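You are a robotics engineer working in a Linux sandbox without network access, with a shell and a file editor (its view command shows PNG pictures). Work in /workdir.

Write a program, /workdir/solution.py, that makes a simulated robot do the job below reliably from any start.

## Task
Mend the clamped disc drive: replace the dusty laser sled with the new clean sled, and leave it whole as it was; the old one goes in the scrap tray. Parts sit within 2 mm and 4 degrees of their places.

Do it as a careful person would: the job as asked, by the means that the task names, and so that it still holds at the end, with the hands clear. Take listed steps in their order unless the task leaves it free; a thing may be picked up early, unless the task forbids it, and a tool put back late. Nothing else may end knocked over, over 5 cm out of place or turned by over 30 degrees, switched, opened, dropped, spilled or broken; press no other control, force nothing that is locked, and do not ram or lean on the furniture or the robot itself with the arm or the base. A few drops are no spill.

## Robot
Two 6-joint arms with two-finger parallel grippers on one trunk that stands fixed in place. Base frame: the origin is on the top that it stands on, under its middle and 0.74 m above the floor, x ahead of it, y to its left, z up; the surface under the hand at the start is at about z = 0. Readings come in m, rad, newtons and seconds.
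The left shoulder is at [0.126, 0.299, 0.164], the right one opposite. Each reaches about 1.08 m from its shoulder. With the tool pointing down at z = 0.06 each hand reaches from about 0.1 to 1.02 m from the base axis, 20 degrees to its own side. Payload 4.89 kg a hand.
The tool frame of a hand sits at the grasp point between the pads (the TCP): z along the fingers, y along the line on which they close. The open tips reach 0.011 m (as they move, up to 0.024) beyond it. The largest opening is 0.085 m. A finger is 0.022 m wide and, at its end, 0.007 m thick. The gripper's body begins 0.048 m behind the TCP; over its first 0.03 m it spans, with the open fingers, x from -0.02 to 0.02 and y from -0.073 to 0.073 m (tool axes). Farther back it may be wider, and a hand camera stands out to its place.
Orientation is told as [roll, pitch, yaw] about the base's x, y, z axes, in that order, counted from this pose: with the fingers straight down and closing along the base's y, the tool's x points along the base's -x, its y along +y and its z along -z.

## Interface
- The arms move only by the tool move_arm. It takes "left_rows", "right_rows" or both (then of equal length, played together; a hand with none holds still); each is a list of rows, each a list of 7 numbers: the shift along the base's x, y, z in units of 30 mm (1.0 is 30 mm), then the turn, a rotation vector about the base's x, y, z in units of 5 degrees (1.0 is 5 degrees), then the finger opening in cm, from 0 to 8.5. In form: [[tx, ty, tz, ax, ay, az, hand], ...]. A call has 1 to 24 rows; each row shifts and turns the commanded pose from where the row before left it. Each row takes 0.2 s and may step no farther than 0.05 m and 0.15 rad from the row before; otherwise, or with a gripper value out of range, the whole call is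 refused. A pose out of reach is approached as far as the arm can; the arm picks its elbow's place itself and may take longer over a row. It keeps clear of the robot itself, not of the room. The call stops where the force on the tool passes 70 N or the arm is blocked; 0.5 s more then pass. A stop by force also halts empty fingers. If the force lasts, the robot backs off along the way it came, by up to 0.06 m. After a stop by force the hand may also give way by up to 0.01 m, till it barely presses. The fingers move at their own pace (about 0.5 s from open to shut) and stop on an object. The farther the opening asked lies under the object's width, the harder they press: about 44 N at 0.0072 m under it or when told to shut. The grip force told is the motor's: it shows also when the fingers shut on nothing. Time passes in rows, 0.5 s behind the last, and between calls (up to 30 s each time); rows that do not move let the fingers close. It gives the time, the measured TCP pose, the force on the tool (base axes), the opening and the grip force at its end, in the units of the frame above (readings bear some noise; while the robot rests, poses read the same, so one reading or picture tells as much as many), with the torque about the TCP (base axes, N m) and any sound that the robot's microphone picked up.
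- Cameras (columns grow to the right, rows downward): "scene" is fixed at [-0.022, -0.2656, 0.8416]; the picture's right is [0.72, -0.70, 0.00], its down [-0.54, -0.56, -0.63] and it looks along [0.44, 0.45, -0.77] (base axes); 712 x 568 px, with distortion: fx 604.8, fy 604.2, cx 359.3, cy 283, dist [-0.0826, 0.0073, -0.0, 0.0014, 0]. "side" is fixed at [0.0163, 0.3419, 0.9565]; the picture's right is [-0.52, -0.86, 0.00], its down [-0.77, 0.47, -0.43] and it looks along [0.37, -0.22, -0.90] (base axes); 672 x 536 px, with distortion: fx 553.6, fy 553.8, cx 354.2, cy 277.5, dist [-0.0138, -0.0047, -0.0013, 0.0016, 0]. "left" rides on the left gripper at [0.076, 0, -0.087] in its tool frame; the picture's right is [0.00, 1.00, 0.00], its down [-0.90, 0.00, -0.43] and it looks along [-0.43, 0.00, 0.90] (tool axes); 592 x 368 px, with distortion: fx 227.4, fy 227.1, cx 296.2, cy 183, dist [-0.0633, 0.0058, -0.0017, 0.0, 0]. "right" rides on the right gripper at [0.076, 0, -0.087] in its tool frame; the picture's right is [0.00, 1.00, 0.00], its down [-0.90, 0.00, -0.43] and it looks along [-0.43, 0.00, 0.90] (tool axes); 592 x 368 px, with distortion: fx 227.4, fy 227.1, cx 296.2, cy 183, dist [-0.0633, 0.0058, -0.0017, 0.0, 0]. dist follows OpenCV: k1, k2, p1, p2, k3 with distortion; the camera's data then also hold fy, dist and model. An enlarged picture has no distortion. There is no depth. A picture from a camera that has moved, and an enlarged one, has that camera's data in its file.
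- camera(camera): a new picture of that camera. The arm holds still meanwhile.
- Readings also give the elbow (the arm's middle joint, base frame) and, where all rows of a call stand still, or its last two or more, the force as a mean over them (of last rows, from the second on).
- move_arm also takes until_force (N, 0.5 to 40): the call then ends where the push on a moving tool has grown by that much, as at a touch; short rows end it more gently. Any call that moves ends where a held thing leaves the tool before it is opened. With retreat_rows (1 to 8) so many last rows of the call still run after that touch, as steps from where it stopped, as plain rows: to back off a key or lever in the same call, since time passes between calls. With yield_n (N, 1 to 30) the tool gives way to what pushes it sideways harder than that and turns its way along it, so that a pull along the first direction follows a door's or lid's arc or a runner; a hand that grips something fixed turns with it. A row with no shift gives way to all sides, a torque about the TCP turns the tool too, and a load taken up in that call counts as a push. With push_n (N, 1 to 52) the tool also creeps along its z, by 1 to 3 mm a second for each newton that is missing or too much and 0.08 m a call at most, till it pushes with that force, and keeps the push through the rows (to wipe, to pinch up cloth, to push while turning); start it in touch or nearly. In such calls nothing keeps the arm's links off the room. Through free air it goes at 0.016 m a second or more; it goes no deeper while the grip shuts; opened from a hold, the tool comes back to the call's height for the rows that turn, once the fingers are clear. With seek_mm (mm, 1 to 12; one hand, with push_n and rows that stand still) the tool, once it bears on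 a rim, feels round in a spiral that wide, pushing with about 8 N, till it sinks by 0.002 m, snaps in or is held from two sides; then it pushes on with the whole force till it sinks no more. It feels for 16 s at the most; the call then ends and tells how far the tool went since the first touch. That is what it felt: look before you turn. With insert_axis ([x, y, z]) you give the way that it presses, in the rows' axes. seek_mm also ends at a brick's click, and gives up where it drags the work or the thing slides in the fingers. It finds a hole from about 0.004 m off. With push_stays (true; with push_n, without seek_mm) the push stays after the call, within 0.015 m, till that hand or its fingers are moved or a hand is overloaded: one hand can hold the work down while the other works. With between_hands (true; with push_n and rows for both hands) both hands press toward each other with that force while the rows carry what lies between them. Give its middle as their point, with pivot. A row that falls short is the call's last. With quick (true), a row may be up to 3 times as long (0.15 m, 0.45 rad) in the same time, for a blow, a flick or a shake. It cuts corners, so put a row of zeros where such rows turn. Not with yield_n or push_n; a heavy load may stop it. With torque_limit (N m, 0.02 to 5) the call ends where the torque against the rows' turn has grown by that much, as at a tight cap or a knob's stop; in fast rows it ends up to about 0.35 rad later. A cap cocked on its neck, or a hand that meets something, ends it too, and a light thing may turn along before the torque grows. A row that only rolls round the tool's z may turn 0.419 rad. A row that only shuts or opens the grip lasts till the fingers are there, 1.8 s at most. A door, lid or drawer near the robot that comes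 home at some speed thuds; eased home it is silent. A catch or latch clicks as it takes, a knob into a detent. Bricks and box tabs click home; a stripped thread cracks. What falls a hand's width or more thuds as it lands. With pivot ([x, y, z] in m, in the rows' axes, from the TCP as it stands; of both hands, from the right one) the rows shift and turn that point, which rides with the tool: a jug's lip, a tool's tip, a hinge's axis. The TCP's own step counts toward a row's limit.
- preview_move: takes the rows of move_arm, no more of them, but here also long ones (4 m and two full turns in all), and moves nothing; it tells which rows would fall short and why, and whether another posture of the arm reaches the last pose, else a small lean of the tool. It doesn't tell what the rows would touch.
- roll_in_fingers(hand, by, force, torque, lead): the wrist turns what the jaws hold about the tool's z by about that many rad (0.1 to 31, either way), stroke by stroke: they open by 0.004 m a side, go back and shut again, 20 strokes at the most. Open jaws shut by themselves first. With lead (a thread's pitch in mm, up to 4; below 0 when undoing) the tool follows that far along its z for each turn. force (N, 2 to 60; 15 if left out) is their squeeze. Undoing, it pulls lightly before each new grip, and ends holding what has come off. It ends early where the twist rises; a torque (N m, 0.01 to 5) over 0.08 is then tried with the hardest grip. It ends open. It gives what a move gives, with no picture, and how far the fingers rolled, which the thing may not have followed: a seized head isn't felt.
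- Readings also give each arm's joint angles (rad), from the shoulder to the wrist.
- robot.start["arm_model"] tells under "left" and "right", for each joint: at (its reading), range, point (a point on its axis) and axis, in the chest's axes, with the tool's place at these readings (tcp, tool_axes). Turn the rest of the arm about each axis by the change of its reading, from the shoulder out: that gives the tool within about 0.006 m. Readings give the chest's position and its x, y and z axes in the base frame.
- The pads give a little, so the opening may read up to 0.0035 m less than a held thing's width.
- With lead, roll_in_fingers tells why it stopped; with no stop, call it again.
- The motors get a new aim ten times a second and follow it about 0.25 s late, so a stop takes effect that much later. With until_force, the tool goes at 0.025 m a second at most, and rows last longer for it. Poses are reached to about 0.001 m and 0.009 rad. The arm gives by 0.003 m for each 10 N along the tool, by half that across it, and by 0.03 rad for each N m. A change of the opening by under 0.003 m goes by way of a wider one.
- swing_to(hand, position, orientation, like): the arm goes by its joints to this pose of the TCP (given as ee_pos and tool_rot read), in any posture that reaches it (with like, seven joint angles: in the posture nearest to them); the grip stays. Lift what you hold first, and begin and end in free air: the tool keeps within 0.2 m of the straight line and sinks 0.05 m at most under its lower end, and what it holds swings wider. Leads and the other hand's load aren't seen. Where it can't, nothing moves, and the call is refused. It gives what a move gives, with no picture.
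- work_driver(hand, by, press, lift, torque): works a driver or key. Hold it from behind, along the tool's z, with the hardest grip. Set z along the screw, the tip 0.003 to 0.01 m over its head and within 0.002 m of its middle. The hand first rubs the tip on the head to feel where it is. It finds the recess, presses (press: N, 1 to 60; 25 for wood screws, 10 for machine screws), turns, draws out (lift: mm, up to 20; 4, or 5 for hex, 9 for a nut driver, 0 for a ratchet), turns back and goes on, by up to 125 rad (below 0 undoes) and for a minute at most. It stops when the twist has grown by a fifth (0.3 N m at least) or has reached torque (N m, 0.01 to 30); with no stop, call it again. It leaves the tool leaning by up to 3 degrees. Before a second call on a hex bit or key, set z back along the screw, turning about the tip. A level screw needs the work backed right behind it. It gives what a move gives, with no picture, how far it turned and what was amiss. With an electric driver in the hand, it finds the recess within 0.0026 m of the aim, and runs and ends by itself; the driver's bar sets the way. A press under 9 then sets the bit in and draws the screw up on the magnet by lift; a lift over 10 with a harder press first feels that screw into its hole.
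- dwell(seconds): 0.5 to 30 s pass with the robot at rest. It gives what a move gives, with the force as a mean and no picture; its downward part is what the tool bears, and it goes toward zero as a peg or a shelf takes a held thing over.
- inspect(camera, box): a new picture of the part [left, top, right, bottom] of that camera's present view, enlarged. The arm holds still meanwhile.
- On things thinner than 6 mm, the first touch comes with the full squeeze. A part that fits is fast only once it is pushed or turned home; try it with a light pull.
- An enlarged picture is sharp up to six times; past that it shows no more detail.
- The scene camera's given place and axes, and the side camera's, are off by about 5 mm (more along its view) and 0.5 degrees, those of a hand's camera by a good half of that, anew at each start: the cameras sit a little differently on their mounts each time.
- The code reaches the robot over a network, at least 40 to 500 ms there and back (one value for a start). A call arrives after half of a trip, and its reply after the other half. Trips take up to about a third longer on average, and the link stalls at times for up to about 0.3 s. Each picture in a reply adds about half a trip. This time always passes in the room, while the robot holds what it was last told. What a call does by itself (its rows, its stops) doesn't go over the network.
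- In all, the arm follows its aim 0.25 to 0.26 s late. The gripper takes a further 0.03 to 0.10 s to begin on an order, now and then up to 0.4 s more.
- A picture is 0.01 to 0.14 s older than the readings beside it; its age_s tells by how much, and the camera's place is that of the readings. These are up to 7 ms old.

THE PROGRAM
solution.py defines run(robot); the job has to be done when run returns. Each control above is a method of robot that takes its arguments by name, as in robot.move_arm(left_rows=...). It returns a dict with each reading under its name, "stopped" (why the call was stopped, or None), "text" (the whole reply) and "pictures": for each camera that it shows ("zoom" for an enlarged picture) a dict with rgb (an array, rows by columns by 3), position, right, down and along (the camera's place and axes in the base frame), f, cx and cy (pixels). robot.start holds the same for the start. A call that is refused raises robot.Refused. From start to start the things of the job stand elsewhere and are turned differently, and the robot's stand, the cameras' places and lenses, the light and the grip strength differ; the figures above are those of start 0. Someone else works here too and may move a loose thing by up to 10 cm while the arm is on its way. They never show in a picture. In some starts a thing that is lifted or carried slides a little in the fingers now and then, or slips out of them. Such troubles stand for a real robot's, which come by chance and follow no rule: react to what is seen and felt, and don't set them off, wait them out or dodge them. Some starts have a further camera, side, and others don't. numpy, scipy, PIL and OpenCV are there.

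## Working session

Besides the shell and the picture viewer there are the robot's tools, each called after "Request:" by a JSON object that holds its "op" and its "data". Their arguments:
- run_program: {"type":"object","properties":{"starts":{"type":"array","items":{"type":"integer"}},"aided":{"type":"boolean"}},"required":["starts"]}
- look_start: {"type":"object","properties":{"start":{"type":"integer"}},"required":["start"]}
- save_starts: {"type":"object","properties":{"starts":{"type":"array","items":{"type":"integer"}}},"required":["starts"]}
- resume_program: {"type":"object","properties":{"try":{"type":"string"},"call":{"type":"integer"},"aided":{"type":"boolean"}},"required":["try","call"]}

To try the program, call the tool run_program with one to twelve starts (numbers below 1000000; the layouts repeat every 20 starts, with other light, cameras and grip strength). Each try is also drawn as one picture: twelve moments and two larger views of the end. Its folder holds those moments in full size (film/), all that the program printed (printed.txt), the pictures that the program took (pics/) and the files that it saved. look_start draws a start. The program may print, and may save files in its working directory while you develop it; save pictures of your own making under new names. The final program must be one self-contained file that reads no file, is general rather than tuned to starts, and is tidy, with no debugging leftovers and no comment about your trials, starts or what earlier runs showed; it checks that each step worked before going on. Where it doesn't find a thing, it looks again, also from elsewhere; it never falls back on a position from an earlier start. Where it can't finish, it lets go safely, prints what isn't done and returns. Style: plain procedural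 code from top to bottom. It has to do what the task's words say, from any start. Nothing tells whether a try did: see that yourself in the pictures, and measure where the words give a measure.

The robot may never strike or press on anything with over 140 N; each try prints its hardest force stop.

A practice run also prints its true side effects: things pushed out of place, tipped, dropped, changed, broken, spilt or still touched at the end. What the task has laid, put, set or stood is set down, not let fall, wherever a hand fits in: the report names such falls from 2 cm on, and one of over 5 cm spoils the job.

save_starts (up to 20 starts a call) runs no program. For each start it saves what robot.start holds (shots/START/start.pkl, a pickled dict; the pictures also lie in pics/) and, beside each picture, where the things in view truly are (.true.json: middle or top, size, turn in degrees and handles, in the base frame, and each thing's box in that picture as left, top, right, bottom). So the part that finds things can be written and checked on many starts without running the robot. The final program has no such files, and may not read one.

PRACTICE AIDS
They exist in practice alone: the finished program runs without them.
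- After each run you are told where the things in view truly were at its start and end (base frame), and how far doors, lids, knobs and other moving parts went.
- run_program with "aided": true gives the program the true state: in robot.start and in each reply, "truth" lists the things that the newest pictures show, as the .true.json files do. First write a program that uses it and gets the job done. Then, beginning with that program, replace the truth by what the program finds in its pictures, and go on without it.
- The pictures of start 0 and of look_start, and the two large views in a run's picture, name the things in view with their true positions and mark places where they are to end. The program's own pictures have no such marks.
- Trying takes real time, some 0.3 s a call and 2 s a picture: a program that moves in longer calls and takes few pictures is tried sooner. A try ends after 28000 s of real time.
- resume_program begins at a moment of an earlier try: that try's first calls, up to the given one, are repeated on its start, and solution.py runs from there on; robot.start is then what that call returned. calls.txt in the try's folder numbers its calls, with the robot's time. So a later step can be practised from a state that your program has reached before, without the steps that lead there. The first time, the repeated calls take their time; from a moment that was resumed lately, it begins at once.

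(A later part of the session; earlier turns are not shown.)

Request:
{"op": "run_program", "data": {"starts": [6252,6273,6294,6315,6336,6357,6378,6399,6408,6427,6455,6474]}}

```text
start 6252: the program ran to its end; ended at 558 s after 496 calls; force stops 1, the hardest at 70 N; side effects: none; picture: runs/036_start6252/film.png
truly, at the start (base frame, m): clean sled middle [0.355, -0.097, 0.006], turned -86.0 degrees; taped drive lid middle [0.356, 0.222, 0.043], turned -90.0 degrees; drv scrap top [0.32, 0.395, 0.004], turned -90.0 degrees; leaflet middle [0.606, 0.103, 0.133], turned -85.0 degrees; scrap tray middle [0.32, 0.395, 0.013], turned -90.0 degrees
truly, at the end (base frame, m): clean sled middle [0.319, 0.222, 0.028], turned -90.0 degrees; taped drive lid middle [0.356, 0.222, 0.043], turned -90.0 degrees; dusty laser sled middle [0.32, 0.394, 0.007], turned -90.0 degrees; drv scrap top [0.32, 0.395, 0.004], turned -90.0 degrees; scrap tray middle [0.32, 0.395, 0.013], turned -90.0 degrees; fan motor middle [0.44, -0.494, 0.041], turned -90.0 degrees; heater coil middle [0.43, -0.595, 0.031], turned -90.0 degrees; lint filter middle [0.325, -0.56, 0.041], turned -90.0 degrees; intake grille middle [0.325, -0.51, 0.041], turned -90.0 degrees; nozzle grille middle [0.315, -0.61, 0.03], turned -90.0 degrees; leaflet middle [0.623, -0.83, 0.133], turned -90.0 degrees
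lid: the arm was stopped: stopped in row 1 (left hand): the force on the tool passed its limit at 70 N (the readings are from after the stop); the commanded pose is now the measured one
The clean sled sits 0.2 mm and 0.1 degrees from its place.
The deck plate sits 0.8 mm and 0.1 degrees from its place.
The lid sits 0.9 mm and 0.1 degrees from its place.
The drive is mended, and the dusty sled lies in the scrap tray.

start 6273: the program ran to its end; ended at 854 s after 584 calls; force stops 0; side effects: none; picture: runs/036_start6273/film.png
truly, at the start (base frame, m): clean sled middle [0.305, -0.141, 0.006], turned -85.0 degrees; taped drive lid middle [0.356, 0.222, 0.043], turned -90.0 degrees; drv scrap top [0.32, 0.395, 0.004], turned -90.0 degrees; leaflet middle [0.622, 0.112, 0.133], turned -88.0 degrees; scrap tray middle [0.32, 0.395, 0.013], turned -90.0 degrees
truly, at the end (base frame, m): clean sled middle [0.319, 0.222, 0.028], turned -90.0 degrees; deck plate middle [0.335, 0.221, 0.029], turned -90.0 degrees; taped drive lid middle [0.356, 0.222, 0.043], turned -90.0 degrees; dusty laser sled middle [0.32, 0.395, 0.007], turned -90.0 degrees; drv scrap top [0.32, 0.395, 0.004], turned -90.0 degrees; scrap tray middle [0.32, 0.395, 0.013], turned -90.0 degrees; fan motor middle [0.44, -0.494, 0.041], turned -90.0 degrees; heater coil middle [0.43, -0.595, 0.031], turned -90.0 degrees; lint filter middle [0.325, -0.56, 0.041], turned -90.0 degrees; intake grille middle [0.325, -0.51, 0.041], turned -90.0 degrees; nozzle grille middle [0.315, -0.61, 0.03], turned -90.0 degrees; leaflet middle [0.624, -0.83, 0.133], turned -90.0 degrees
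clean sled: it slipped out of the fingers
The clean sled sits 0.4 mm and 0.1 degrees from its place.
The deck plate sits 1.0 mm and 0.1 degrees from its place.
lid: it slipped out of the fingers
The deck plate sits 1.1 mm and 0.1 degrees from its place.
lid: it slipped out of the fingers
The deck plate sits 1.1 mm and 0.2 degrees from its place.
The lid sits 0.2 mm and 0.1 degrees from its place.
The drive is mended, and the dusty sled lies in the scrap tray.

start 6294: the program ran to its end; ended at 450 s after 416 calls; force stops 0; side effects: none; picture: runs/036_start6294/film.png
truly, at the start (base frame, m): clean sled middle [0.339, -0.01, 0.006], turned -84.0 degrees; taped drive lid middle [0.356, 0.322, 0.043], turned -90.0 degrees; drv scrap top [0.32, 0.495, 0.004], turned -90.0 degrees; scrap tray middle [0.32, 0.495, 0.013], turned -90.0 degrees; leaflet middle [0.59, 0.181, 0.133], turned -81.0 degrees
truly, at the end (base frame, m): clean sled middle [0.319, 0.322, 0.028], turned -90.0 degrees; taped drive lid middle [0.356, 0.322, 0.043], turned -90.0 degrees; dusty laser sled middle [0.32, 0.495, 0.007], turned -90.0 degrees; drv scrap top [0.32, 0.496, 0.004], turned -90.0 degrees; scrap tray middle [0.32, 0.496, 0.013], turned -90.0 degrees; heater coil middle [0.43, -0.495, 0.031], turned -90.0 degrees; lint filter middle [0.325, -0.46, 0.041], turned -90.0 degrees; fan motor middle [0.44, -0.394, 0.041], turned -90.0 degrees; nozzle grille middle [0.315, -0.51, 0.03], turned -90.0 degrees; leaflet middle [0.623, -0.73, 0.133], turned -90.0 degrees; intake grille middle [0.325, -0.41, 0.041], turned -90.0 degrees
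The clean sled sits 0.6 mm and 0.4 degrees from its place.
The deck plate sits 1.2 mm and 0.1 degrees from its place.
The lid sits 0.6 mm and 0.0 degrees from its place.
The drive is mended, and the dusty sled lies in the scrap tray.

start 6315: the program ran to its end; ended at 562 s after 449 calls; force stops 0; side effects: none; picture: runs/036_start6315/film.png
truly, at the start (base frame, m): clean sled middle [0.348, -0.146, 0.006], turned -104.0 degrees; taped drive lid middle [0.356, 0.172, 0.043], turned -90.0 degrees; drv scrap top [0.32, 0.345, 0.004], turned -90.0 degrees; leaflet middle [0.596, 0.074, 0.133], turned -82.0 degrees; scrap tray middle [0.32, 0.345, 0.013], turned -90.0 degrees
truly, at the end (base frame, m): clean sled middle [0.319, 0.172, 0.028], turned -90.0 degrees; taped drive lid middle [0.356, 0.172, 0.043], turned -90.0 degrees; dusty laser sled middle [0.32, 0.345, 0.007], turned -90.0 degrees; drv scrap top [0.32, 0.345, 0.004], turned -90.0 degrees; scrap tray middle [0.32, 0.345, 0.013], turned -90.0 degrees; fan motor middle [0.44, -0.544, 0.041], turned -90.0 degrees; heater coil middle [0.43, -0.645, 0.031], turned -90.0 degrees; intake grille middle [0.325, -0.56, 0.041], turned -90.0 degrees; lint filter middle [0.325, -0.61, 0.041], turned -90.0 degrees; nozzle grille middle [0.315, -0.66, 0.03], turned -90.0 degrees; leaflet middle [0.596, 0.074, 0.133], turned -82.0 degrees; leaflet middle [0.623, -0.88, 0.133], turned -90.0 degrees
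The clean sled sits 0.2 mm and 0.2 degrees from its place.
The deck plate sits 0.5 mm and 0.2 degrees from its place.
The lid sits 0.4 mm and 0.0 degrees from its place.
The drive is mended, and the dusty sled lies in the scrap tray.

start 6336: the program ran to its end; ended at 420 s after 364 calls; force stops 0; side effects: none; picture: runs/036_start6336/film.png
truly, at the start (base frame, m): clean sled middle [0.335, -0.031, 0.006], turned -72.0 degrees; taped drive lid middle [0.356, 0.322, 0.043], turned -90.0 degrees; drv scrap top [0.32, 0.495, 0.004], turned -90.0 degrees; scrap tray middle [0.32, 0.495, 0.013], turned -90.0 degrees; leaflet middle [0.614, 0.22, 0.133], turned -90.0 degrees
truly, at the end (base frame, m): clean sled middle [0.319, 0.321, 0.028], turned -90.0 degrees; taped drive lid middle [0.356, 0.322, 0.043], turned -90.0 degrees; dusty laser sled middle [0.32, 0.495, 0.007], turned -90.0 degrees; drv scrap top [0.32, 0.495, 0.004], turned -90.0 degrees; scrap tray middle [0.32, 0.495, 0.013], turned -90.0 degrees; heater coil middle [0.43, -0.495, 0.031], turned -90.0 degrees; lint filter middle [0.325, -0.46, 0.041], turned -90.0 degrees; fan motor middle [0.44, -0.394, 0.041], turned -90.0 degrees; nozzle grille middle [0.315, -0.51, 0.03], turned -90.0 degrees; leaflet middle [0.623, -0.73, 0.133], turned -90.0 degrees; intake grille middle [0.325, -0.41, 0.041], turned -90.0 degrees; leaflet middle [0.614, 0.22, 0.133], turned -90.0 degrees
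The clean sled sits 0.8 mm and 0.2 degrees from its place.
The deck plate sits 0.4 mm and 0.1 degrees from its place.
The lid sits 0.2 mm and 0.0 degrees from its place.
The drive is mended, and the dusty sled lies in the scrap tray.

start 6357: the program ran to its end; ended at 699 s after 500 calls; force stops 0; side effects: none; picture: runs/036_start6357/film.png
truly, at the start (base frame, m): clean sled middle [0.352, -0.108, 0.006], turned -97.0 degrees; taped drive lid middle [0.356, 0.222, 0.043], turned -90.0 degrees; drv scrap top [0.32, 0.395, 0.004], turned -90.0 degrees; leaflet middle [0.621, 0.067, 0.133], turned -88.0 degrees; scrap tray middle [0.32, 0.395, 0.013], turned -90.0 degrees
truly, at the end (base frame, m): clean sled middle [0.319, 0.223, 0.028], turned -90.0 degrees; taped drive lid middle [0.356, 0.222, 0.043], turned -90.0 degrees; dusty laser sled middle [0.321, 0.395, 0.007], turned -90.0 degrees; drv scrap top [0.32, 0.396, 0.004], turned -90.0 degrees; scrap tray middle [0.32, 0.396, 0.013], turned -90.0 degrees; fan motor middle [0.44, -0.494, 0.041], turned -90.0 degrees; heater coil middle [0.43, -0.595, 0.031], turned -90.0 degrees; lint filter middle [0.325, -0.56, 0.041], turned -90.0 degrees; intake grille middle [0.325, -0.51, 0.041], turned -90.0 degrees; nozzle grille middle [0.315, -0.61, 0.03], turned -90.0 degrees; leaflet middle [0.624, -0.83, 0.133], turned -90.0 degrees
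The clean sled sits 0.9 mm and 0.5 degrees from its place.
The deck plate sits 0.9 mm and 0.1 degrees from its place.
lid: it slipped out of the fingers
The deck plate sits 0.8 mm and 0.1 degrees from its place.
The lid sits 0.4 mm and 0.0 degrees from its place.
The drive is mended, and the dusty sled lies in the scrap tray.

start 6378: the program ran to its end; ended at 604 s after 496 calls; force stops 0; side effects: none; picture: runs/036_start6378/film.png
truly, at the start (base frame, m): clean sled middle [0.3, -0.09, 0.016], turned -90.0 degrees; taped drive lid middle [0.356, 0.222, 0.043], turned -90.0 degrees; drv scrap top [0.32, 0.395, 0.004], turned -90.0 degrees; leaflet middle [0.623, 0.125, 0.133], turned -89.0 degrees; scrap tray middle [0.32, 0.395, 0.013], turned -90.0 degrees
truly, at the end (base frame, m): clean sled middle [0.319, 0.222, 0.028], turned -90.0 degrees; deck plate middle [0.334, 0.222, 0.029], turned -90.0 degrees; taped drive lid middle [0.356, 0.222, 0.043], turned -90.0 degrees; dusty laser sled middle [0.319, 0.395, 0.007], turned -90.0 degrees; drv scrap top [0.32, 0.395, 0.004], turned -90.0 degrees; scrap tray middle [0.32, 0.395, 0.013], turned -90.0 degrees; fan motor middle [0.44, -0.494, 0.041], turned -90.0 degrees; heater coil middle [0.43, -0.595, 0.031], turned -90.0 degrees; lint filter middle [0.325, -0.56, 0.041], turned -90.0 degrees; intake grille middle [0.325, -0.51, 0.041], turned -90.0 degrees; nozzle grille middle [0.315, -0.61, 0.03], turned -90.0 degrees; leaflet middle [0.623, -0.83, 0.133], turned -90.0 degrees
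lid: it slipped out of the fingers
deck plate: it slipped out of the fingers
clean sled: it slipped out of the fingers
The clean sled sits 0.5 mm and 0.1 degrees from its place.
The deck plate sits 0.9 mm and 0.3 degrees from its place.
The lid sits 0.2 mm and 0.0 degrees from its place.
The drive is mended, and the dusty sled lies in the scrap tray.

start 6399: the program ran to its end; ended at 507 s after 375 calls; force stops 0; side effects: none; picture: runs/036_start6399/film.png
truly, at the start (base frame, m): clean sled middle [0.347, -0.075, 0.006], turned -80.0 degrees; taped drive lid middle [0.356, 0.272, 0.043], turned -90.0 degrees; drv scrap top [0.32, 0.445, 0.004], turned -90.0 degrees; leaflet middle [0.6, 0.169, 0.133], turned -85.0 degrees; scrap tray middle [0.32, 0.445, 0.013], turned -90.0 degrees
truly, at the end (base frame, m): clean sled middle [0.319, 0.272, 0.028], turned -90.0 degrees; taped drive lid middle [0.356, 0.272, 0.043], turned -90.0 degrees; dusty laser sled middle [0.32, 0.444, 0.007], turned -90.0 degrees; drv scrap top [0.32, 0.445, 0.004], turned -90.0 degrees; scrap tray middle [0.32, 0.445, 0.013], turned -90.0 degrees; heater coil middle [0.43, -0.545, 0.031], turned -90.0 degrees; fan motor middle [0.44, -0.444, 0.041], turned -90.0 degrees; lint filter middle [0.325, -0.51, 0.041], turned -90.0 degrees; nozzle grille middle [0.315, -0.56, 0.03], turned -90.0 degrees; intake grille middle [0.325, -0.46, 0.041], turned -90.0 degrees; leaflet middle [0.623, -0.78, 0.133], turned -90.0 degrees; leaflet middle [0.6, 0.169, 0.133], turned -85.0 degrees
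clean sled: it slipped out of the fingers
The clean sled sits 0.8 mm and 0.3 degrees from its place.
The deck plate sits 0.6 mm and 0.0 degrees from its place.
The lid sits 0.6 mm and 0.0 degrees from its place.
The drive is mended, and the dusty sled lies in the scrap tray.

start 6408: the program ran to its end; ended at 475 s after 472 calls; force stops 0; side effects: none; picture: runs/036_start6408/film.png
truly, at the start (base frame, m): clean sled middle [0.25, 0.06, 0.016], turned -90.0 degrees; taped drive lid middle [0.306, 0.372, 0.043], turned -90.0 degrees; drv scrap top [0.303, 0.198, 0.004], turned 67.0 degrees; leaflet middle [0.558, 0.246, 0.133], turned -84.0 degrees; scrap tray middle [0.303, 0.198, 0.013], turned 67.0 degrees
truly, at the end (base frame, m): clean sled middle [0.269, 0.372, 0.028], turned -90.0 degrees; taped drive lid middle [0.306, 0.372, 0.043], turned -90.0 degrees; dusty laser sled middle [0.303, 0.198, 0.007], turned -90.0 degrees; drv scrap top [0.303, 0.198, 0.004], turned 67.0 degrees; scrap tray middle [0.303, 0.198, 0.013], turned 67.0 degrees; leaflet middle [0.558, 0.246, 0.133], turned -84.0 degrees; leaflet middle [0.573, -0.68, 0.133], turned -90.0 degrees; heater coil middle [0.38, -0.445, 0.031], turned -90.0 degrees; fan motor middle [0.39, -0.344, 0.041], turned -90.0 degrees; nozzle grille middle [0.265, -0.46, 0.03], turned -90.0 degrees; lint filter middle [0.275, -0.41, 0.041], turned -90.0 degrees; intake grille middle [0.275, -0.36, 0.041], turned -90.0 degrees
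deck plate: it slipped out of the fingers
deck plate: it slipped out of the fingers
The clean sled sits 0.8 mm and 0.3 degrees from its place.
The deck plate sits 0.7 mm and 0.3 degrees from its place.
The lid sits 0.4 mm and 0.2 degrees from its place.
The drive is mended, and the dusty sled lies in the scrap tray.

start 6427: the program ran to its end; ended at 685 s after 492 calls; force stops 0; side effects: none; picture: runs/036_start6427/film.png
truly, at the start (base frame, m): clean sled middle [0.318, -0.136, 0.006], turned -115.0 degrees; taped drive lid middle [0.356, 0.222, 0.043], turned -90.0 degrees; drv scrap top [0.32, 0.395, 0.004], turned -90.0 degrees; scrap tray middle [0.32, 0.395, 0.013], turned -90.0 degrees; leaflet middle [0.605, 0.122, 0.133], turned -84.0 degrees
truly, at the end (base frame, m): clean sled middle [0.319, 0.223, 0.028], turned -90.0 degrees; taped drive lid middle [0.356, 0.222, 0.043], turned -90.0 degrees; dusty laser sled middle [0.32, 0.396, 0.007], turned -90.0 degrees; drv scrap top [0.32, 0.395, 0.004], turned -90.0 degrees; scrap tray middle [0.32, 0.395, 0.013], turned -90.0 degrees; fan motor middle [0.44, -0.494, 0.041], turned -90.0 degrees; heater coil middle [0.43, -0.595, 0.031], turned -90.0 degrees; lint filter middle [0.325, -0.56, 0.041], turned -90.0 degrees; intake grille middle [0.325, -0.51, 0.041], turned -90.0 degrees; nozzle grille middle [0.315, -0.61, 0.03], turned -90.0 degrees; leaflet middle [0.623, -0.83, 0.133], turned -90.0 degrees; leaflet middle [0.605, 0.122, 0.133], turned -84.0 degrees
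The clean sled sits 0.9 mm and 0.4 degrees from its place.
deck plate: it slipped out of the fingers
The clean sled sits 0.8 mm and 0.4 degrees from its place.
The deck plate sits 0.8 mm and 0.4 degrees from its place.
The lid sits 0.2 mm and 0.0 degrees from its place.
The drive is mended, and the dusty sled lies in the scrap tray.

start 6455: the program ran to its end; ended at 514 s after 413 calls; force stops 0; side effects: none; picture: runs/036_start6455/film.png
truly, at the start (base frame, m): clean sled middle [0.348, -0.146, 0.006], turned -104.0 degrees; taped drive lid middle [0.356, 0.172, 0.043], turned -90.0 degrees; drv scrap top [0.32, 0.345, 0.004], turned -90.0 degrees; leaflet middle [0.596, 0.074, 0.133], turned -82.0 degrees; scrap tray middle [0.32, 0.345, 0.013], turned -90.0 degrees
truly, at the end (base frame, m): clean sled middle [0.319, 0.172, 0.028], turned -90.0 degrees; taped drive lid middle [0.356, 0.172, 0.043], turned -90.0 degrees; dusty laser sled middle [0.32, 0.344, 0.007], turned -90.0 degrees; drv scrap top [0.32, 0.345, 0.004], turned -90.0 degrees; scrap tray middle [0.32, 0.345, 0.013], turned -90.0 degrees; fan motor middle [0.44, -0.544, 0.041], turned -90.0 degrees; heater coil middle [0.43, -0.645, 0.031], turned -90.0 degrees; intake grille middle [0.325, -0.56, 0.041], turned -90.0 degrees; lint filter middle [0.325, -0.61, 0.041], turned -90.0 degrees; nozzle grille middle [0.315, -0.66, 0.03], turned -90.0 degrees; leaflet middle [0.596, 0.074, 0.133], turned -82.0 degrees; leaflet middle [0.623, -0.88, 0.133], turned -90.0 degrees
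The clean sled sits 0.7 mm and 0.0 degrees from its place.
The deck plate sits 0.1 mm and 0.1 degrees from its place.
The lid sits 0.4 mm and 0.1 degrees from its place.
The drive is mended, and the dusty sled lies in the scrap tray.

start 6474: the program ran to its end; ended at 472 s after 402 calls; force stops 0; side effects: none; picture: runs/036_start6474/film.png
truly, at the start (base frame, m): clean sled middle [0.339, -0.01, 0.006], turned -84.0 degrees; taped drive lid middle [0.356, 0.322, 0.043], turned -90.0 degrees; drv scrap top [0.32, 0.495, 0.004], turned -90.0 degrees; leaflet middle [0.59, 0.181, 0.133], turned -81.0 degrees; scrap tray middle [0.32, 0.495, 0.013], turned -90.0 degrees
truly, at the end (base frame, m): clean sled middle [0.32, 0.321, 0.028], turned -90.0 degrees; taped drive lid middle [0.356, 0.322, 0.043], turned -90.0 degrees; dusty laser sled middle [0.32, 0.495, 0.007], turned -90.0 degrees; drv scrap top [0.32, 0.495, 0.004], turned -90.0 degrees; scrap tray middle [0.32, 0.495, 0.013], turned -90.0 degrees; heater coil middle [0.43, -0.495, 0.031], turned -90.0 degrees; fan motor middle [0.44, -0.394, 0.041], turned -90.0 degrees; lint filter middle [0.325, -0.46, 0.041], turned -90.0 degrees; nozzle grille middle [0.315, -0.51, 0.03], turned -90.0 degrees; leaflet middle [0.623, -0.73, 0.133], turned -90.0 degrees; intake grille middle [0.325, -0.41, 0.041], turned -90.0 degrees
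The clean sled sits 0.8 mm and 0.4 degrees from its place.
The deck plate sits 0.4 mm and 0.1 degrees from its place.
The lid sits 0.3 mm and 0.1 degrees from its place.
The drive is mended, and the dusty sled lies in the scrap tray.
```

```bash
cd /workdir; md5sum solution.py; cat runs/036_start6252/printed.txt; sed -n '1,3p;95,175p' runs/036_start6252/calls.txt | tr '\n' ';' | cut -c1-2600; echo; ls runs/036_start6252/pics | tr '\n' ' ' | cut -c1-2500; ls runs/036_start6252/film
```

```text
6accdedef934e79a8cc711b7da92e9c1  solution.py
lid: the arm was stopped: stopped in row 1 (left hand): the force on the tool passed its limit at 70 N (the readings are from after the stop); the commanded pose is now the measured one
The clean sled sits 0.2 mm and 0.1 degrees from its place.
The deck plate sits 0.8 mm and 0.1 degrees from its place.
The lid sits 0.9 mm and 0.1 degrees from its place.
The drive is mended, and the dusty sled lies in the scrap tray.
1 3.6 s move_arm;2 5.4 s move_arm;3 5.5 s camera;95 110.3 s move_arm;96 111.3 s move_arm;97 112.3 s move_arm;98 113.3 s move_arm;99 114.5 s move_arm;100 115.6 s move_arm;101 117.2 s move_arm;102 118.2 s move_arm;103 119.4 s move_arm;104 120.4 s move_arm;105 121.8 s move_arm;106 123.3 s move_arm;107 124.5 s move_arm;108 124.6 s inspect;109 126.0 s move_arm;110 126.1 s inspect;111 128.3 s move_arm;112 128.4 s inspect;113 130.0 s move_arm;114 130.1 s inspect;115 130.4 s preview_move;116 130.5 s preview_move;117 133.7 s move_arm;118 134.9 s move_arm;119 135.0 s inspect;120 137.3 s move_arm;121 138.3 s move_arm;122 139.4 s move_arm;123 140.4 s move_arm;124 142.0 s move_arm;125 143.0 s move_arm;126 144.4 s move_arm;127 145.4 s move_arm;128 146.4 s move_arm;129 147.7 s move_arm;130 148.7 s move_arm;131 150.1 s move_arm;132 151.1 s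 move_arm;133 154.3 s move_arm;134 154.4 s inspect;135 156.0 s move_arm;136 156.1 s inspect;137 156.5 s preview_move;138 156.6 s preview_move;139 159.8 s move_arm;140 161.1 s move_arm;141 161.2 s inspect;142 163.5 s move_arm;143 164.5 s move_arm;144 166.3 s move_arm;145 167.3 s move_arm;146 168.7 s move_arm;147 169.8 s move_arm;148 171.0 s move_arm;149 172.0 s move_arm;150 173.4 s move_arm;151 174.6 s move_arm;152 178.4 s move_arm;153 179.5 s move_arm;154 179.6 s inspect;155 182.1 s move_arm;156 182.2 s inspect;157 183.9 s move_arm;158 184.9 s move_arm;159 186.0 s move_arm;160 187.0 s move_arm;161 188.0 s move_arm;162 189.0 s move_arm;163 190.0 s move_arm;164 191.2 s move_arm;165 192.3 s move_arm;166 193.3 s move_arm;167 194.3 s move_arm;168 195.3 s move_arm;169 196.3 s move_arm;170 197.3 s move_arm;171 198.4 s move_arm;172 200.1 s move_arm;173 201.1 s move_arm;174 202.1 s move_arm;175 203.2 s move_arm;

000_left.json 000_left.png 000_right.json 000_right.png 000_scene.json 000_scene.png 000_side.json 000_side.png 004_left.json 004_left.png 005_zoom.json 005_zoom.png 007_zoom.json 007_zoom.png 010_zoom.json 010_zoom.png 013_zoom.json 013_zoom.png 015_zoom.json 015_zoom.png 018_zoom.json 018_zoom.png 021_zoom.json 021_zoom.png 024_zoom.json 024_zoom.png 028_zoom.json 028_zoom.png 030_zoom.json 030_zoom.png 033_left.json 033_left.png 034_zoom.json 034_zoom.png 036_zoom.json 036_zoom.png 038_zoom.json 038_zoom.png 041_left.json 041_left.png 042_zoom.json 042_zoom.png 044_zoom.json 044_zoom.png 046_zoom.json 046_zoom.png 049_left.json 049_left.png 050_zoom.json 050_zoom.png 051_zoom.json 051_zoom.png 053_left.json 053_left.png 054_zoom.json 054_zoom.png 057_zoom.json 057_zoom.png 059_zoom.json 059_zoom.png 061_left.json 061_left.png 062_zoom.json 062_zoom.png 065_zoom.json 065_zoom.png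 067_zoom.json 067_zoom.png 070_zoom.json 070_zoom.png 072_zoom.json 072_zoom.png 078_zoom.json 078_zoom.png 104_zoom.json 104_zoom.png 107_zoom.json 107_zoom.png 129_zoom.json 129_zoom.png 131_zoom.json 131_zoom.png 134_zoom.json 134_zoom.png 136_zoom.json 136_zoom.png 141_zoom.json 141_zoom.png 159_zoom.json 159_zoom.png 161_zoom.json 161_zoom.png 167_zoom.json 167_zoom.png 182_zoom.json 182_zoom.png 184_zoom.json 184_zoom.png 212_zoom.json 212_zoom.png 214_zoom.json 214_zoom.png 216_zoom.json 216_zoom.png 218_zoom.json 218_zoom.png 223_zoom.json 223_zoom.png 242_zoom.json 242_zoom.png 244_zoom.json 244_zoom.png 262_zoom.json 262_zoom.png 264_zoom.json 264_zoom.png 266_zoom.json 266_zoom.png 268_zoom.json 268_zoom.png 270_zoom.json 270_zoom.png 272_zoom.json 272_zoom.png 278_zoom.json 278_zoom.png 297_zoom.json 297_zoom.png 299_zoom.json 299_zoom.png 335_zoom.json 335_zoom.png 337_zoom.json 337_zoom.png 340_zoom.json 340_zoom.png 342_zoom.json 342_zoom.png 344_zoom.json 344_zoom.png 346_zoom.json 346_zoom.png 351_zoom.json 351_zoom.png 383_zoom.json 383_zoom.png 385_zoom.json 385_zoom.png 406_zoom.json 406_zoom.png 408_zoom.json 408_zoom.png 410_zoom.json 410_zoom.png 412_zoom.json 412_zoom.png 417_zoom.json 417_zoom.png 446_zoom.json 446_zoom.png 448_zoom.json 448_zoom.png 465_zoom.json 465_zoom.png 467_zoom.json 467_zoom.png 469_zoom.json 469_zoom.png 471_zoom.json 471_zoom.png 473_zoom.json 473_zoom.png 478_zoom.json 478_zoom.png 507_zoom.json 507_zoom.png 509_zoom.json 509_zoom.png 533_zoom.json 533_zoom.png 535_zoom.json 535_zoom.png 538_zoom.json 538_zoom.png 540_zoom.jso
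00_0s.png
01_21s.png
02_56s.png
03_80s.png
04_103s.png
05_143s.png
06_178s.png
07_248s.png
08_308s.png
09_381s.png
10_523s.png
11_558s.png
```

View /workdir/runs/036_start6252/film.png

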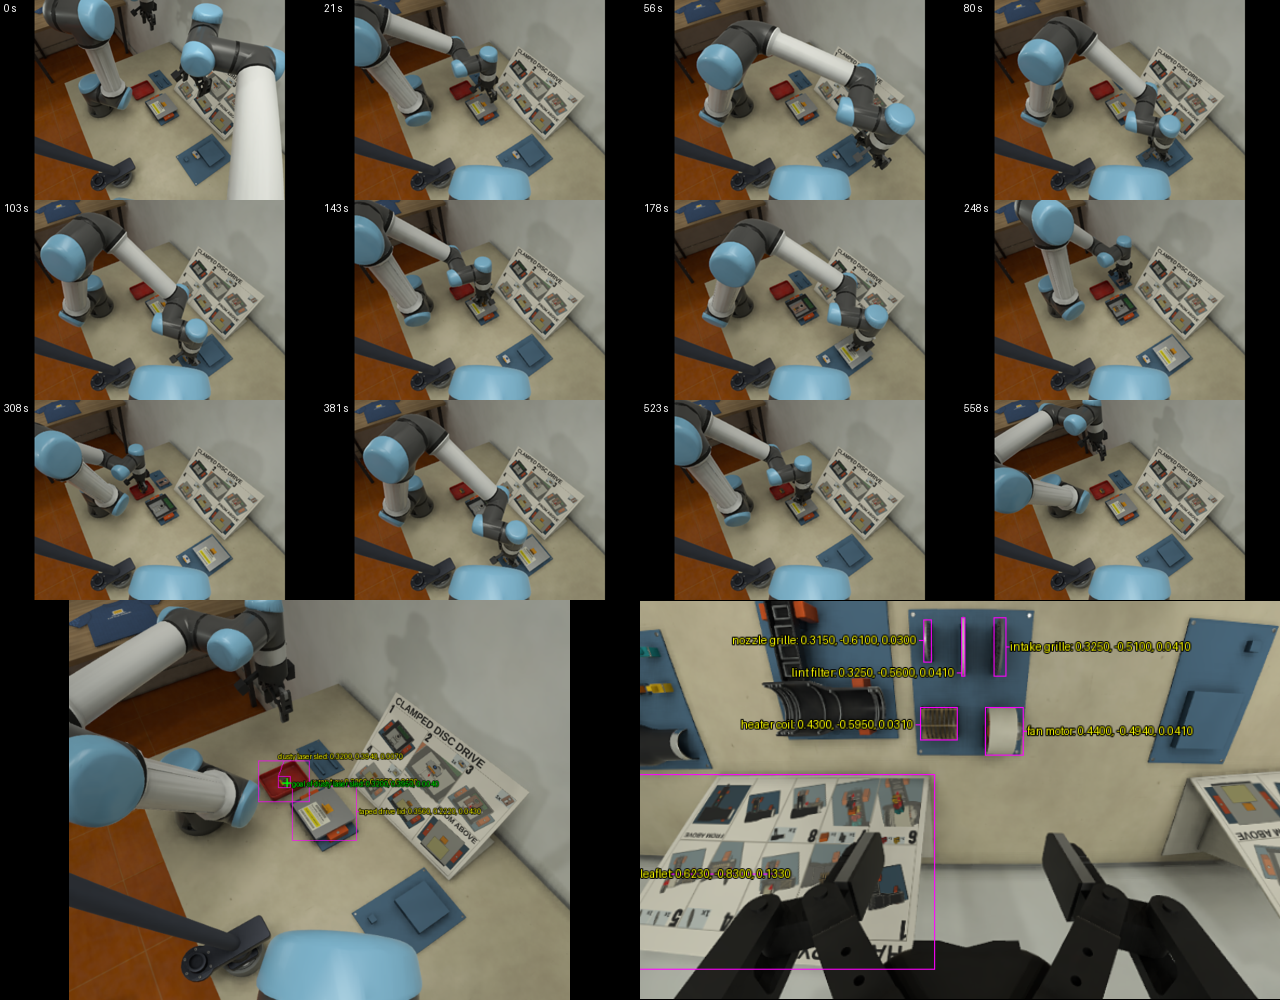

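```bash
cd /workdir && md5sum solution.py /tmp/final_a.py && wc -l solution.py && ls && ls src dev && ls runs | tail -30
```

```text
6accdedef934e79a8cc711b7da92e9c1  solution.py
6accdedef934e79a8cc711b7da92e9c1  /tmp/final_a.py
1141 solution.py
dev
pics
runs
shots
solution.py
src
start0
dev:
ba.py
ba2.py
build.sh
buildx.sh
cal.py
debug.py
e1.py
e2.py
e3.py
e4.py
e5.py
e6.py
e7.py
e8.py
e9.py
lg.sh
lib.py
m0.npy
m0_left.npy
m1.npy
mont.py
ov.py
ov0.png
ov1.png
ov2.png
ov2.py
ov3.png
pp.sh
show.py
t1.py
t10.py
t11.py
t12.py
t13.py
t14.py
t15.py
t16.py
t17.py
t18.py
t19.py
t2.py
t20.py
t21.py
t22.py
t3.py
t4.py
t5.py
t6.py
t7.py
t8.py
t9.py
v1.py
v2.py
vis.py
x1.py
x2.py

src:
a_head.py
b_geom.py
c_model.py
d_see.py
e_arm.py
f_find.py
g_hold.py
h_job.py
034_start5378
034_start5399
034_start5408
034_start5423
034_start5446
034_start5461
035_start6000
035_start6021
035_start6042
035_start6063
035_start6084
035_start6105
035_start6126
035_start6147
035_start6168
035_start6189
035_start6210
035_start6231
036_start6252
036_start6273
036_start6294
036_start6315
036_start6336
036_start6357
036_start6378
036_start6399
036_start6408
036_start6427
036_start6455
036_start6474
```

```bash
cd /workdir && sed -n 112,145p runs/036_start6252/calls.txt | cut -c1-260; echo; cat runs/036_start6252/printed.txt | head -40; ls runs/036_start6252 runs/036_start6252/film
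```

```text
112 128.4 s inspect
113 130.0 s move_arm
114 130.1 s inspect
115 130.4 s preview_move
116 130.5 s preview_move
117 133.7 s move_arm
118 134.9 s move_arm
119 135.0 s inspect
120 137.3 s move_arm
121 138.3 s move_arm
122 139.4 s move_arm
123 140.4 s move_arm
124 142.0 s move_arm
125 143.0 s move_arm
126 144.4 s move_arm
127 145.4 s move_arm
128 146.4 s move_arm
129 147.7 s move_arm
130 148.7 s move_arm
131 150.1 s move_arm
132 151.1 s move_arm
133 154.3 s move_arm
134 154.4 s inspect
135 156.0 s move_arm
136 156.1 s inspect
137 156.5 s preview_move
138 156.6 s preview_move
139 159.8 s move_arm
140 161.1 s move_arm
141 161.2 s inspect
142 163.5 s move_arm
143 164.5 s move_arm
144 166.3 s move_arm
145 167.3 s move_arm

lid: the arm was stopped: stopped in row 1 (left hand): the force on the tool passed its limit at 70 N (the readings are from after the stop); the commanded pose is now the measured one
The clean sled sits 0.2 mm and 0.1 degrees from its place.
The deck plate sits 0.8 mm and 0.1 degrees from its place.
The lid sits 0.9 mm and 0.1 degrees from its place.
The drive is mended, and the dusty sled lies in the scrap tray.
runs/036_start6252:
calls.txt
film
film.png
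pics
printed.txt
solution.py

runs/036_start6252/film:
00_0s.png
01_21s.png
02_56s.png
03_80s.png
04_103s.png
05_143s.png
06_178s.png
07_248s.png
08_308s.png
09_381s.png
10_523s.png
11_558s.png
```

```bash
cd /workdir && cat src/e_arm.py src/g_hold.py
```

```text
# ---------------------------------------------------------------- the arm

YAW_LIMIT = 105  # degrees that the wrist turns either way, all over the table


def hand_pose(reply, side="left"):
    """The pose of a hand, from a reply's readings."""
    return frame(*reply[side + "_ee_pos"], *np.degrees(reply[side + "_tool_rot"])[::-1])


def rows_between(start, goal, opening, stride):
    """Rows for a straight move that turns the wrist by way of its middle position."""
    ends = [np.r_[pose[:3, 3], Rotation.from_matrix(pose[:3, :3]).as_euler("xyz", degrees=True)[::-1]]
            for pose in (start, goal)]
    change = ends[1] - ends[0]
    count = 1 + int(max(norm(change[:3]) / stride, np.abs(change[3:]).sum() / 8))
    poses = [frame(*values) for values in np.linspace(*ends, count + 1)]
    rows = []
    for before, after in zip(poses, poses[1:]):
        turn = Rotation.from_matrix(after[:3, :3] @ before[:3, :3].T).as_rotvec(degrees=True)
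        rows.append(np.r_[(after - before)[:3, 3] / 0.03, turn / 5, opening * 100].tolist())
    return rows


def slipped():
    """Whether the fingers have closed farther than the held part would let them."""
    return state["gap"] < state["width"] - min(4 * MM, state["width"] / 2)


def move(goal, stride=0.04, until_force=None):
    """Move the left hand straight to a pose. Returns whether a touch ended the move."""
    rows = rows_between(state["hand"], goal, state["opening"], stride) + [[0.0] * 6 + [state["opening"] * 100]]
    options = dict(until_force=until_force) if until_force else {}
    start, stopped = state["hand"], None
    while rows and not stopped:
        reply = state["robot"].move_arm(left_rows=rows[:24], **options)
        rows, stopped = rows[24:], reply["stopped"]
        state.update(hand=hand_pose(reply), gap=reply["left_finger_gap"], force=np.array(reply["left_ft_force"]))
        state["heard"] += [line for line in reply["text"].splitlines() if line.startswith("heard")]
    if state["width"] and slipped():
        gone = (state["hand"] - start)[:3, 3]
        state["lag"] = gone / 2 * min(1.0, 4 * stride / (norm(gone) + MM))  # a slip is felt up to four rows late
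        raise Mishap("it slipped out of the fingers")
    if stopped and not until_force:
        raise Mishap("the arm was stopped: " + stopped)
    return bool(stopped)


def settle(goal, stride=0.04):
    """Move to a pose, and correct what the arm misses of it."""
    move(goal, stride)
    if not near(state["hand"], goal, 6 * MM, 3):
        raise Mishap("the hand can't get there")
    for _ in range(8):
        miss = goal[:3, 3] - state["hand"][:3, 3]
        if norm(miss * (1, 1, 0.6)) < 0.5 * MM or norm(state["force"]) > 5:
            break
        move(frame(*0.5 * miss) @ state["hand"])


def set_fingers(opening):
    """Open or close the fingers, and give them time to get there."""
    state.update(opening=opening, width=0.0)
    for _ in range(2):
        move(state["hand"])


def travel_height():
    """The height of the TCP at which the hand, and what it holds, clear all the things."""
    tops = [carry(pose, MM * np.array([x, y, solid[4]]))[2] for name, pose in state["poses"].items()
            for solid in THINGS[name]["solids"] for x, y in box(*solid[:4])]
    return max(tops, default=state["table"] + 0.06) + 0.01 + state["hang"]


def travel(goal):
    """Go up, across and down to a pose. Returns whether the way down was free."""
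    height = travel_height() + 0.05 * max(abs(goal[2, 1]), abs(state["hand"][2, 1]))
    stride = 0.025 if state["width"] else 0.045
    if state["hand"][2, 3] < height - 2 * MM:
        move(raised(state["hand"], height - state["hand"][2, 3]), 0.015)
    move(raised(goal, max(0.0, height - goal[2, 3])), stride)
    return goal[2, 3] >= height or not move(goal, 0.005, until_force=6)


def reachable(hand):
    """Whether the arm reaches a pose, with some room to spare."""
    rows = rows_between(state["hand"], frame(-6 * MM, 0, -4 * MM) @ hand, state["opening"], 1.0)
    return len(rows) <= 24 and "fall short" not in state["robot"].preview_move(left_rows=rows)["text"]


def park_right_arm():
    """Take the right hand up and to its own side, out of the left one's way."""
    start = hand_pose(state["robot"].start, "right")
    above = raised(start, max(0.0, 0.34 - start[2, 3]))
    rows = rows_between(start, above, 0.085, 0.045) + rows_between(above, frame(0.45, -0.56, 0.34), 0.085, 0.045)
    for first in range(0, len(rows), 24):
        stopped = state["robot"].move_arm(right_rows=rows[first:first + 24])["stopped"]
        if stopped:
            raise Unfinished("the right arm was stopped: " + stopped)


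# ---------------------------------------------------------------- picking up and setting down

@cache
def finger_points(width, opening):
    """The room that the fingers sweep as they close, in the hand's frame, grown by each of four margins.

    Each point comes with the length of finger that goes ahead of it on the way down.
    """
    sections = (0, 11, 7, 0), (7, 11, 9.5, 7), (14, 11, 12, 14), (21, 11, 13.5, 21), (32, 20, 36, 0)
    return np.array([(x * MM, side * y, rise * MM - tip_depth(width), ahead * MM)
                     for margin in (-1.5, 0.5, 1.5, 3.0) for rise, half_width, thickness, ahead in sections
                     for x, y, side in product(np.linspace(-half_width - margin, half_width + margin, 9),
                                               np.linspace(width / 2 + MM, opening / 2 + (thickness + margin) * MM, 6),
                                               (-1, 1))])


def clash(hand, grip, things):
    """How badly the hand would meet the things, in this pose and with this grip."""
    if abs(yaw_of(hand)) > YAW_LIMIT or tilt_of(hand) > 58:
        return np.inf
    fingers = finger_points(grip["width"], grip["opening"])
    points = carry(hand, fingers[:, :3])
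    overlaps = ground(points, things) - points[:, 2]
    overlaps = (overlaps + (overlaps > 0) * fingers[:, 3]).reshape(4, -1).max(1)
    body = carry(hand, [(x, y, z) for x, z in ((-0.092, 0.076), (-0.05, 0.05), (0.05, 0.05), (0.06, 0.12))
                        for y in (-0.05, -0.025, 0, 0.025, 0.05)])
    x, _, z = carry(hand, (0, 0, 0.2))
    inward = state["shoulder"][:2] - hand[:2, 3]
    wrist = hand[2, 3] + 0.24 * hand[2, 2] - 0.1 * hand[:2, 2] @ inward / norm(inward)
    struck = sum([overlaps[0] > 5 * MM, np.any(ground(body, things) > body[:, 2]),
                  x > max(room_ahead(z), hand[0, 3] + 0.01), wrist < state["table"] + 0.115])
    squeeze = np.clip((overlaps[1:] - MM) / (2 * MM), 0, 2) @ (4.0, 0.4, 0.2)
    return squeeze + 20 * struck + (tilt_of(hand) / 35) ** 2


def setbacks(hand):
    """How much it speaks against a pose of the hand that things went wrong in it, or near it."""
    return sum(near(hand, failed, 2.5 * MM, 5) + 0.5 * near(hand, failed, 0.012, 15) for failed in state["failed"])


def rest_of(name):
    """The place on the mats where a part is laid aside."""
    mat, place = RESTS[name]
    return levelled(state["poses"][mat]) @ place


def hindrance(lid):
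    """How badly the lid, in this pose, keeps the fingers from the ears of the clean sled."""
    sled = state["poses"]["clean sled"]
    sled = frame(*carry(sled, (0, 0, -2.5 * MM)), yaw_of(sled)) @ frame(z=2.5 * MM)
    return min(grip["cost"] + clash(sled @ grip["start"], grip, {"lid": lid})
               for grip in SLED["grips"] if grip["width"] > 0.04 and tilt_of(grip["pose"]) < 1)


def plan(name, goals):
    """The best grip, and where to take a part with it: to a goal or, to change the grip, to its rest."""
    if name == "clean sled" and hindrance(state["poses"]["lid"]) > 2:
        raise Hidden("the lid is in the way of the clean sled")
    pose, others, options = state["poses"][name], all_but(name), []
    rests = [(2 + detour, rest_of(name) @ attitude) for detour, attitude in THINGS[name]["attitudes"]]
    places = goals + [(detour, rest) for detour, rest in rests if not near(pose, rest, 5 * MM, 30)]
    ways = THINGS[name]["grips"]
    for number, grip in enumerate(ways):
        hand = pose @ grip["start"]
        heappush(options, (grip["cost"] + abs(yaw_of(hand)) / 1000 + clash(hand, grip, others), number, -1))
    while options and options[0][0] < np.inf:
        cost, number, choice = heappop(options)
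        grip = ways[number]
        if choice < 0:  # only a grip that is among the cheapest is tried with each place
            cost += setbacks(pose @ grip["start"])
            for choice, (detour, place) in enumerate(places):
                hand = place @ grip["pose"]
                heappush(options, (cost + detour + clash(hand, grip, others) + setbacks(hand), number, choice))
        elif reachable(pose @ grip["start"]) and reachable(places[choice][1] @ grip["pose"]):
            return grip, places[choice][1]
    raise Unfinished(f"there is no way to take hold of the {name}")


def descend(poses, force):
    """Go to each pose in turn, feeling the way. Returns whether the way was free."""
    for pose in poses:
        if move(pose, 2 * MM, until_force=force):
            return False
        settle(pose)
    return True


def pick_up(name, grip):
    """Grip a part and lift it."""
    thing, pose = THINGS[name], state["poses"][name]
    state["opening"] = grip["opening"]
    state["failed"].append(pose @ grip["start"])  # until the grip holds
    if not travel(pose @ grip["start"] @ frame(z=0.02)):
        raise Mishap("the hand met something on the way down")
    if tilt_of(grip["pose"]) < 20 and tilt_of(pose) < 30:  # the camera sees its top face from here
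        pose, quality = fit([photograph(thing["marks"], pose, 0.008)], thing["marks"], [pose], FLAT)
        if quality < 0.5:
            raise Mishap("it is no longer where it was")
    hand = pose @ grip["start"]

    # The fingers lengthen as they close, so they first feel how much room there is under them.
    room = tip_depth(grip["width"]) - tip_depth(grip["opening"]) + 0.7 * MM
    if descend([hand @ frame(z=0.008), hand], 4):
        move(hand @ frame(z=-room - 1.3 * MM), MM, until_force=3)
    lacking = max(0.0, room + (inv(hand) @ state["hand"])[2, 3])
    if lacking > 0.44 * thing["thickness"] * MM:
        raise Mishap("the fingers met something on the way down")
    settle(hand @ frame(z=lacking))
    set_fingers(max(0.0, grip["width"] - 0.009))
    if abs(state["gap"] - grip["width"]) > 1.5 * MM:
        raise Mishap("the fingers didn't close on it, or not on it alone")
    del state["poses"][name]
    state["failed"].pop()
    state.update(width=grip["width"], held=inv(grip["pose"] @ frame(z=lacking)), lag=np.zeros(3))
    move(raised(state["hand"], 0.009), 0.003)


def look_in_hand(name):
    """Note how a held part sits in the hand now. The picture only tells that of a part gripped from above."""
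    if tilt_of(state["held"]) > 20:
        return
    marks, expected = THINGS[name]["marks"], state["hand"] @ state["held"]
    view = photograph(marks, expected, 0.008)
    fits = [fit([view], marks, [raised(expected, -slide * MM)], FREE, (3.0, 2.0, 1.0, 0.6)) for slide in (0, 4, 8, 12)]
    pose, quality = max(fits, key=lambda entry: entry[1] - 10 * norm((entry[0] - expected)[:3, 3]))
    if quality < 0.7:
        pose = spot(view, name, expected, 0.015, 15)
    if pose is not None:
        state["held"] = inv(view["hand"]) @ pose


def set_down(name, place):
    """Lower a held part until it bears. Returns whether it came all the way down."""
    in_drive = near(place, state["poses"]["drive"] @ SEATS[name], MM, 1)
    slant = max(norm(pose[:2, 2]) for pose in (place, state["hand"] @ state["held"]))
    state["hang"] = (norm(state["held"][:3, 3]) + THINGS[name]["thickness"] * MM
                     + (0.1 + slant) * radius_of(THINGS[name]["marks"]))
    for _ in range(3):
        hand = place @ inv(state["held"])
        travel(raised(hand, max(0.012, travel_height() - hand[2, 3])))
        look_in_hand(name)
        if move(raised(place @ inv(state["held"]), 0.01), 0.005, until_force=6):
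            continue
        look_in_hand(name)
        hand = place @ inv(state["held"])
        state["heard"] = []
        if descend([raised(hand, 0.005), raised(hand, 1.5 * MM)], 5):
            move(raised(state["hand"], -0.008), MM, until_force=5)
        above = state["hand"][2, 3] - hand[2, 3]
        if name == "lid" and in_drive:
            if press_home(hand):
                return True
        elif above < (2 if in_drive else 6) * MM:
            settle(raised(hand, above + 0.2 * MM))
            return True
    return False


def press_home(hand):
    """Push the lid down by its tab. Returns whether it snapped in."""
    for _ in range(14):
        state["latched"] = any("snap" in sound for sound in state["heard"])
        if state["latched"] or state["force"][2] > (7 if state["hand"][2, 3] - hand[2, 3] > 2.5 * MM else 22):
            break
        move(raised(state["hand"], -MM))
    return state["latched"]


def let_go(opening):
    """Lower what the fingers still hold until it bears, open them and take the hand up."""
    loaded = state["width"] and not state["borne"] and not slipped()
    state["width"] = 0.0
    if loaded:
        move(raised(state["hand"], state["table"] + 0.015 - state["hand"][2, 3]), 2 * MM, until_force=4)
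    set_fingers(opening)
    move(raised(state["hand"], 0.02), 0.007)
    state.update(opening=0.085, hang=0.025, borne=False)


def resting(name):
    """Where the part that was held is likely to come to rest."""
    pose = frame(*-state["lag"]) @ state["hand"] @ state["held"]
    height = ground(pose[None, :3, 3], all_but(name))[0] + THINGS[name]["thickness"] * MM
    return pose if state["borne"] else frame(*pose[:2, 3], height, yaw_of(pose))


def shift(name, goals):
    """Try once to move a part to one of its goals. Returns False if it fell, or wouldn't go down there."""
    grip, place = plan(name, goals)
    origin, went_down = state["poses"][name], True
    try:
        pick_up(name, grip)
        went_down = set_down(name, place)
        if not went_down:
            print(f"{name}: it doesn't go all the way down")
            state["failed"].append(place @ grip["pose"])
        state["borne"] = went_down or set_down(name, origin)
    except Mishap as mishap:
        print(f"{name}: {mishap}")
        went_down = name in state["poses"]
    if name not in state["poses"]:
        state["poses"][name] = resting(name)
    let_go(grip["opening"])
    return went_down


def bring(name, goals, arrived):
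    """Move a part until a look shows that it has arrived. Returns False if it falls or won't go down."""
    for _ in range(20):
        try:
            if arrived(find(name)):
                return True
            if not shift(name, goals()):
                return False
        except Mishap as mishap:
            print(f"{name}: {mishap}")
    raise Unfinished(f"the {name} doesn't get to its place")
```

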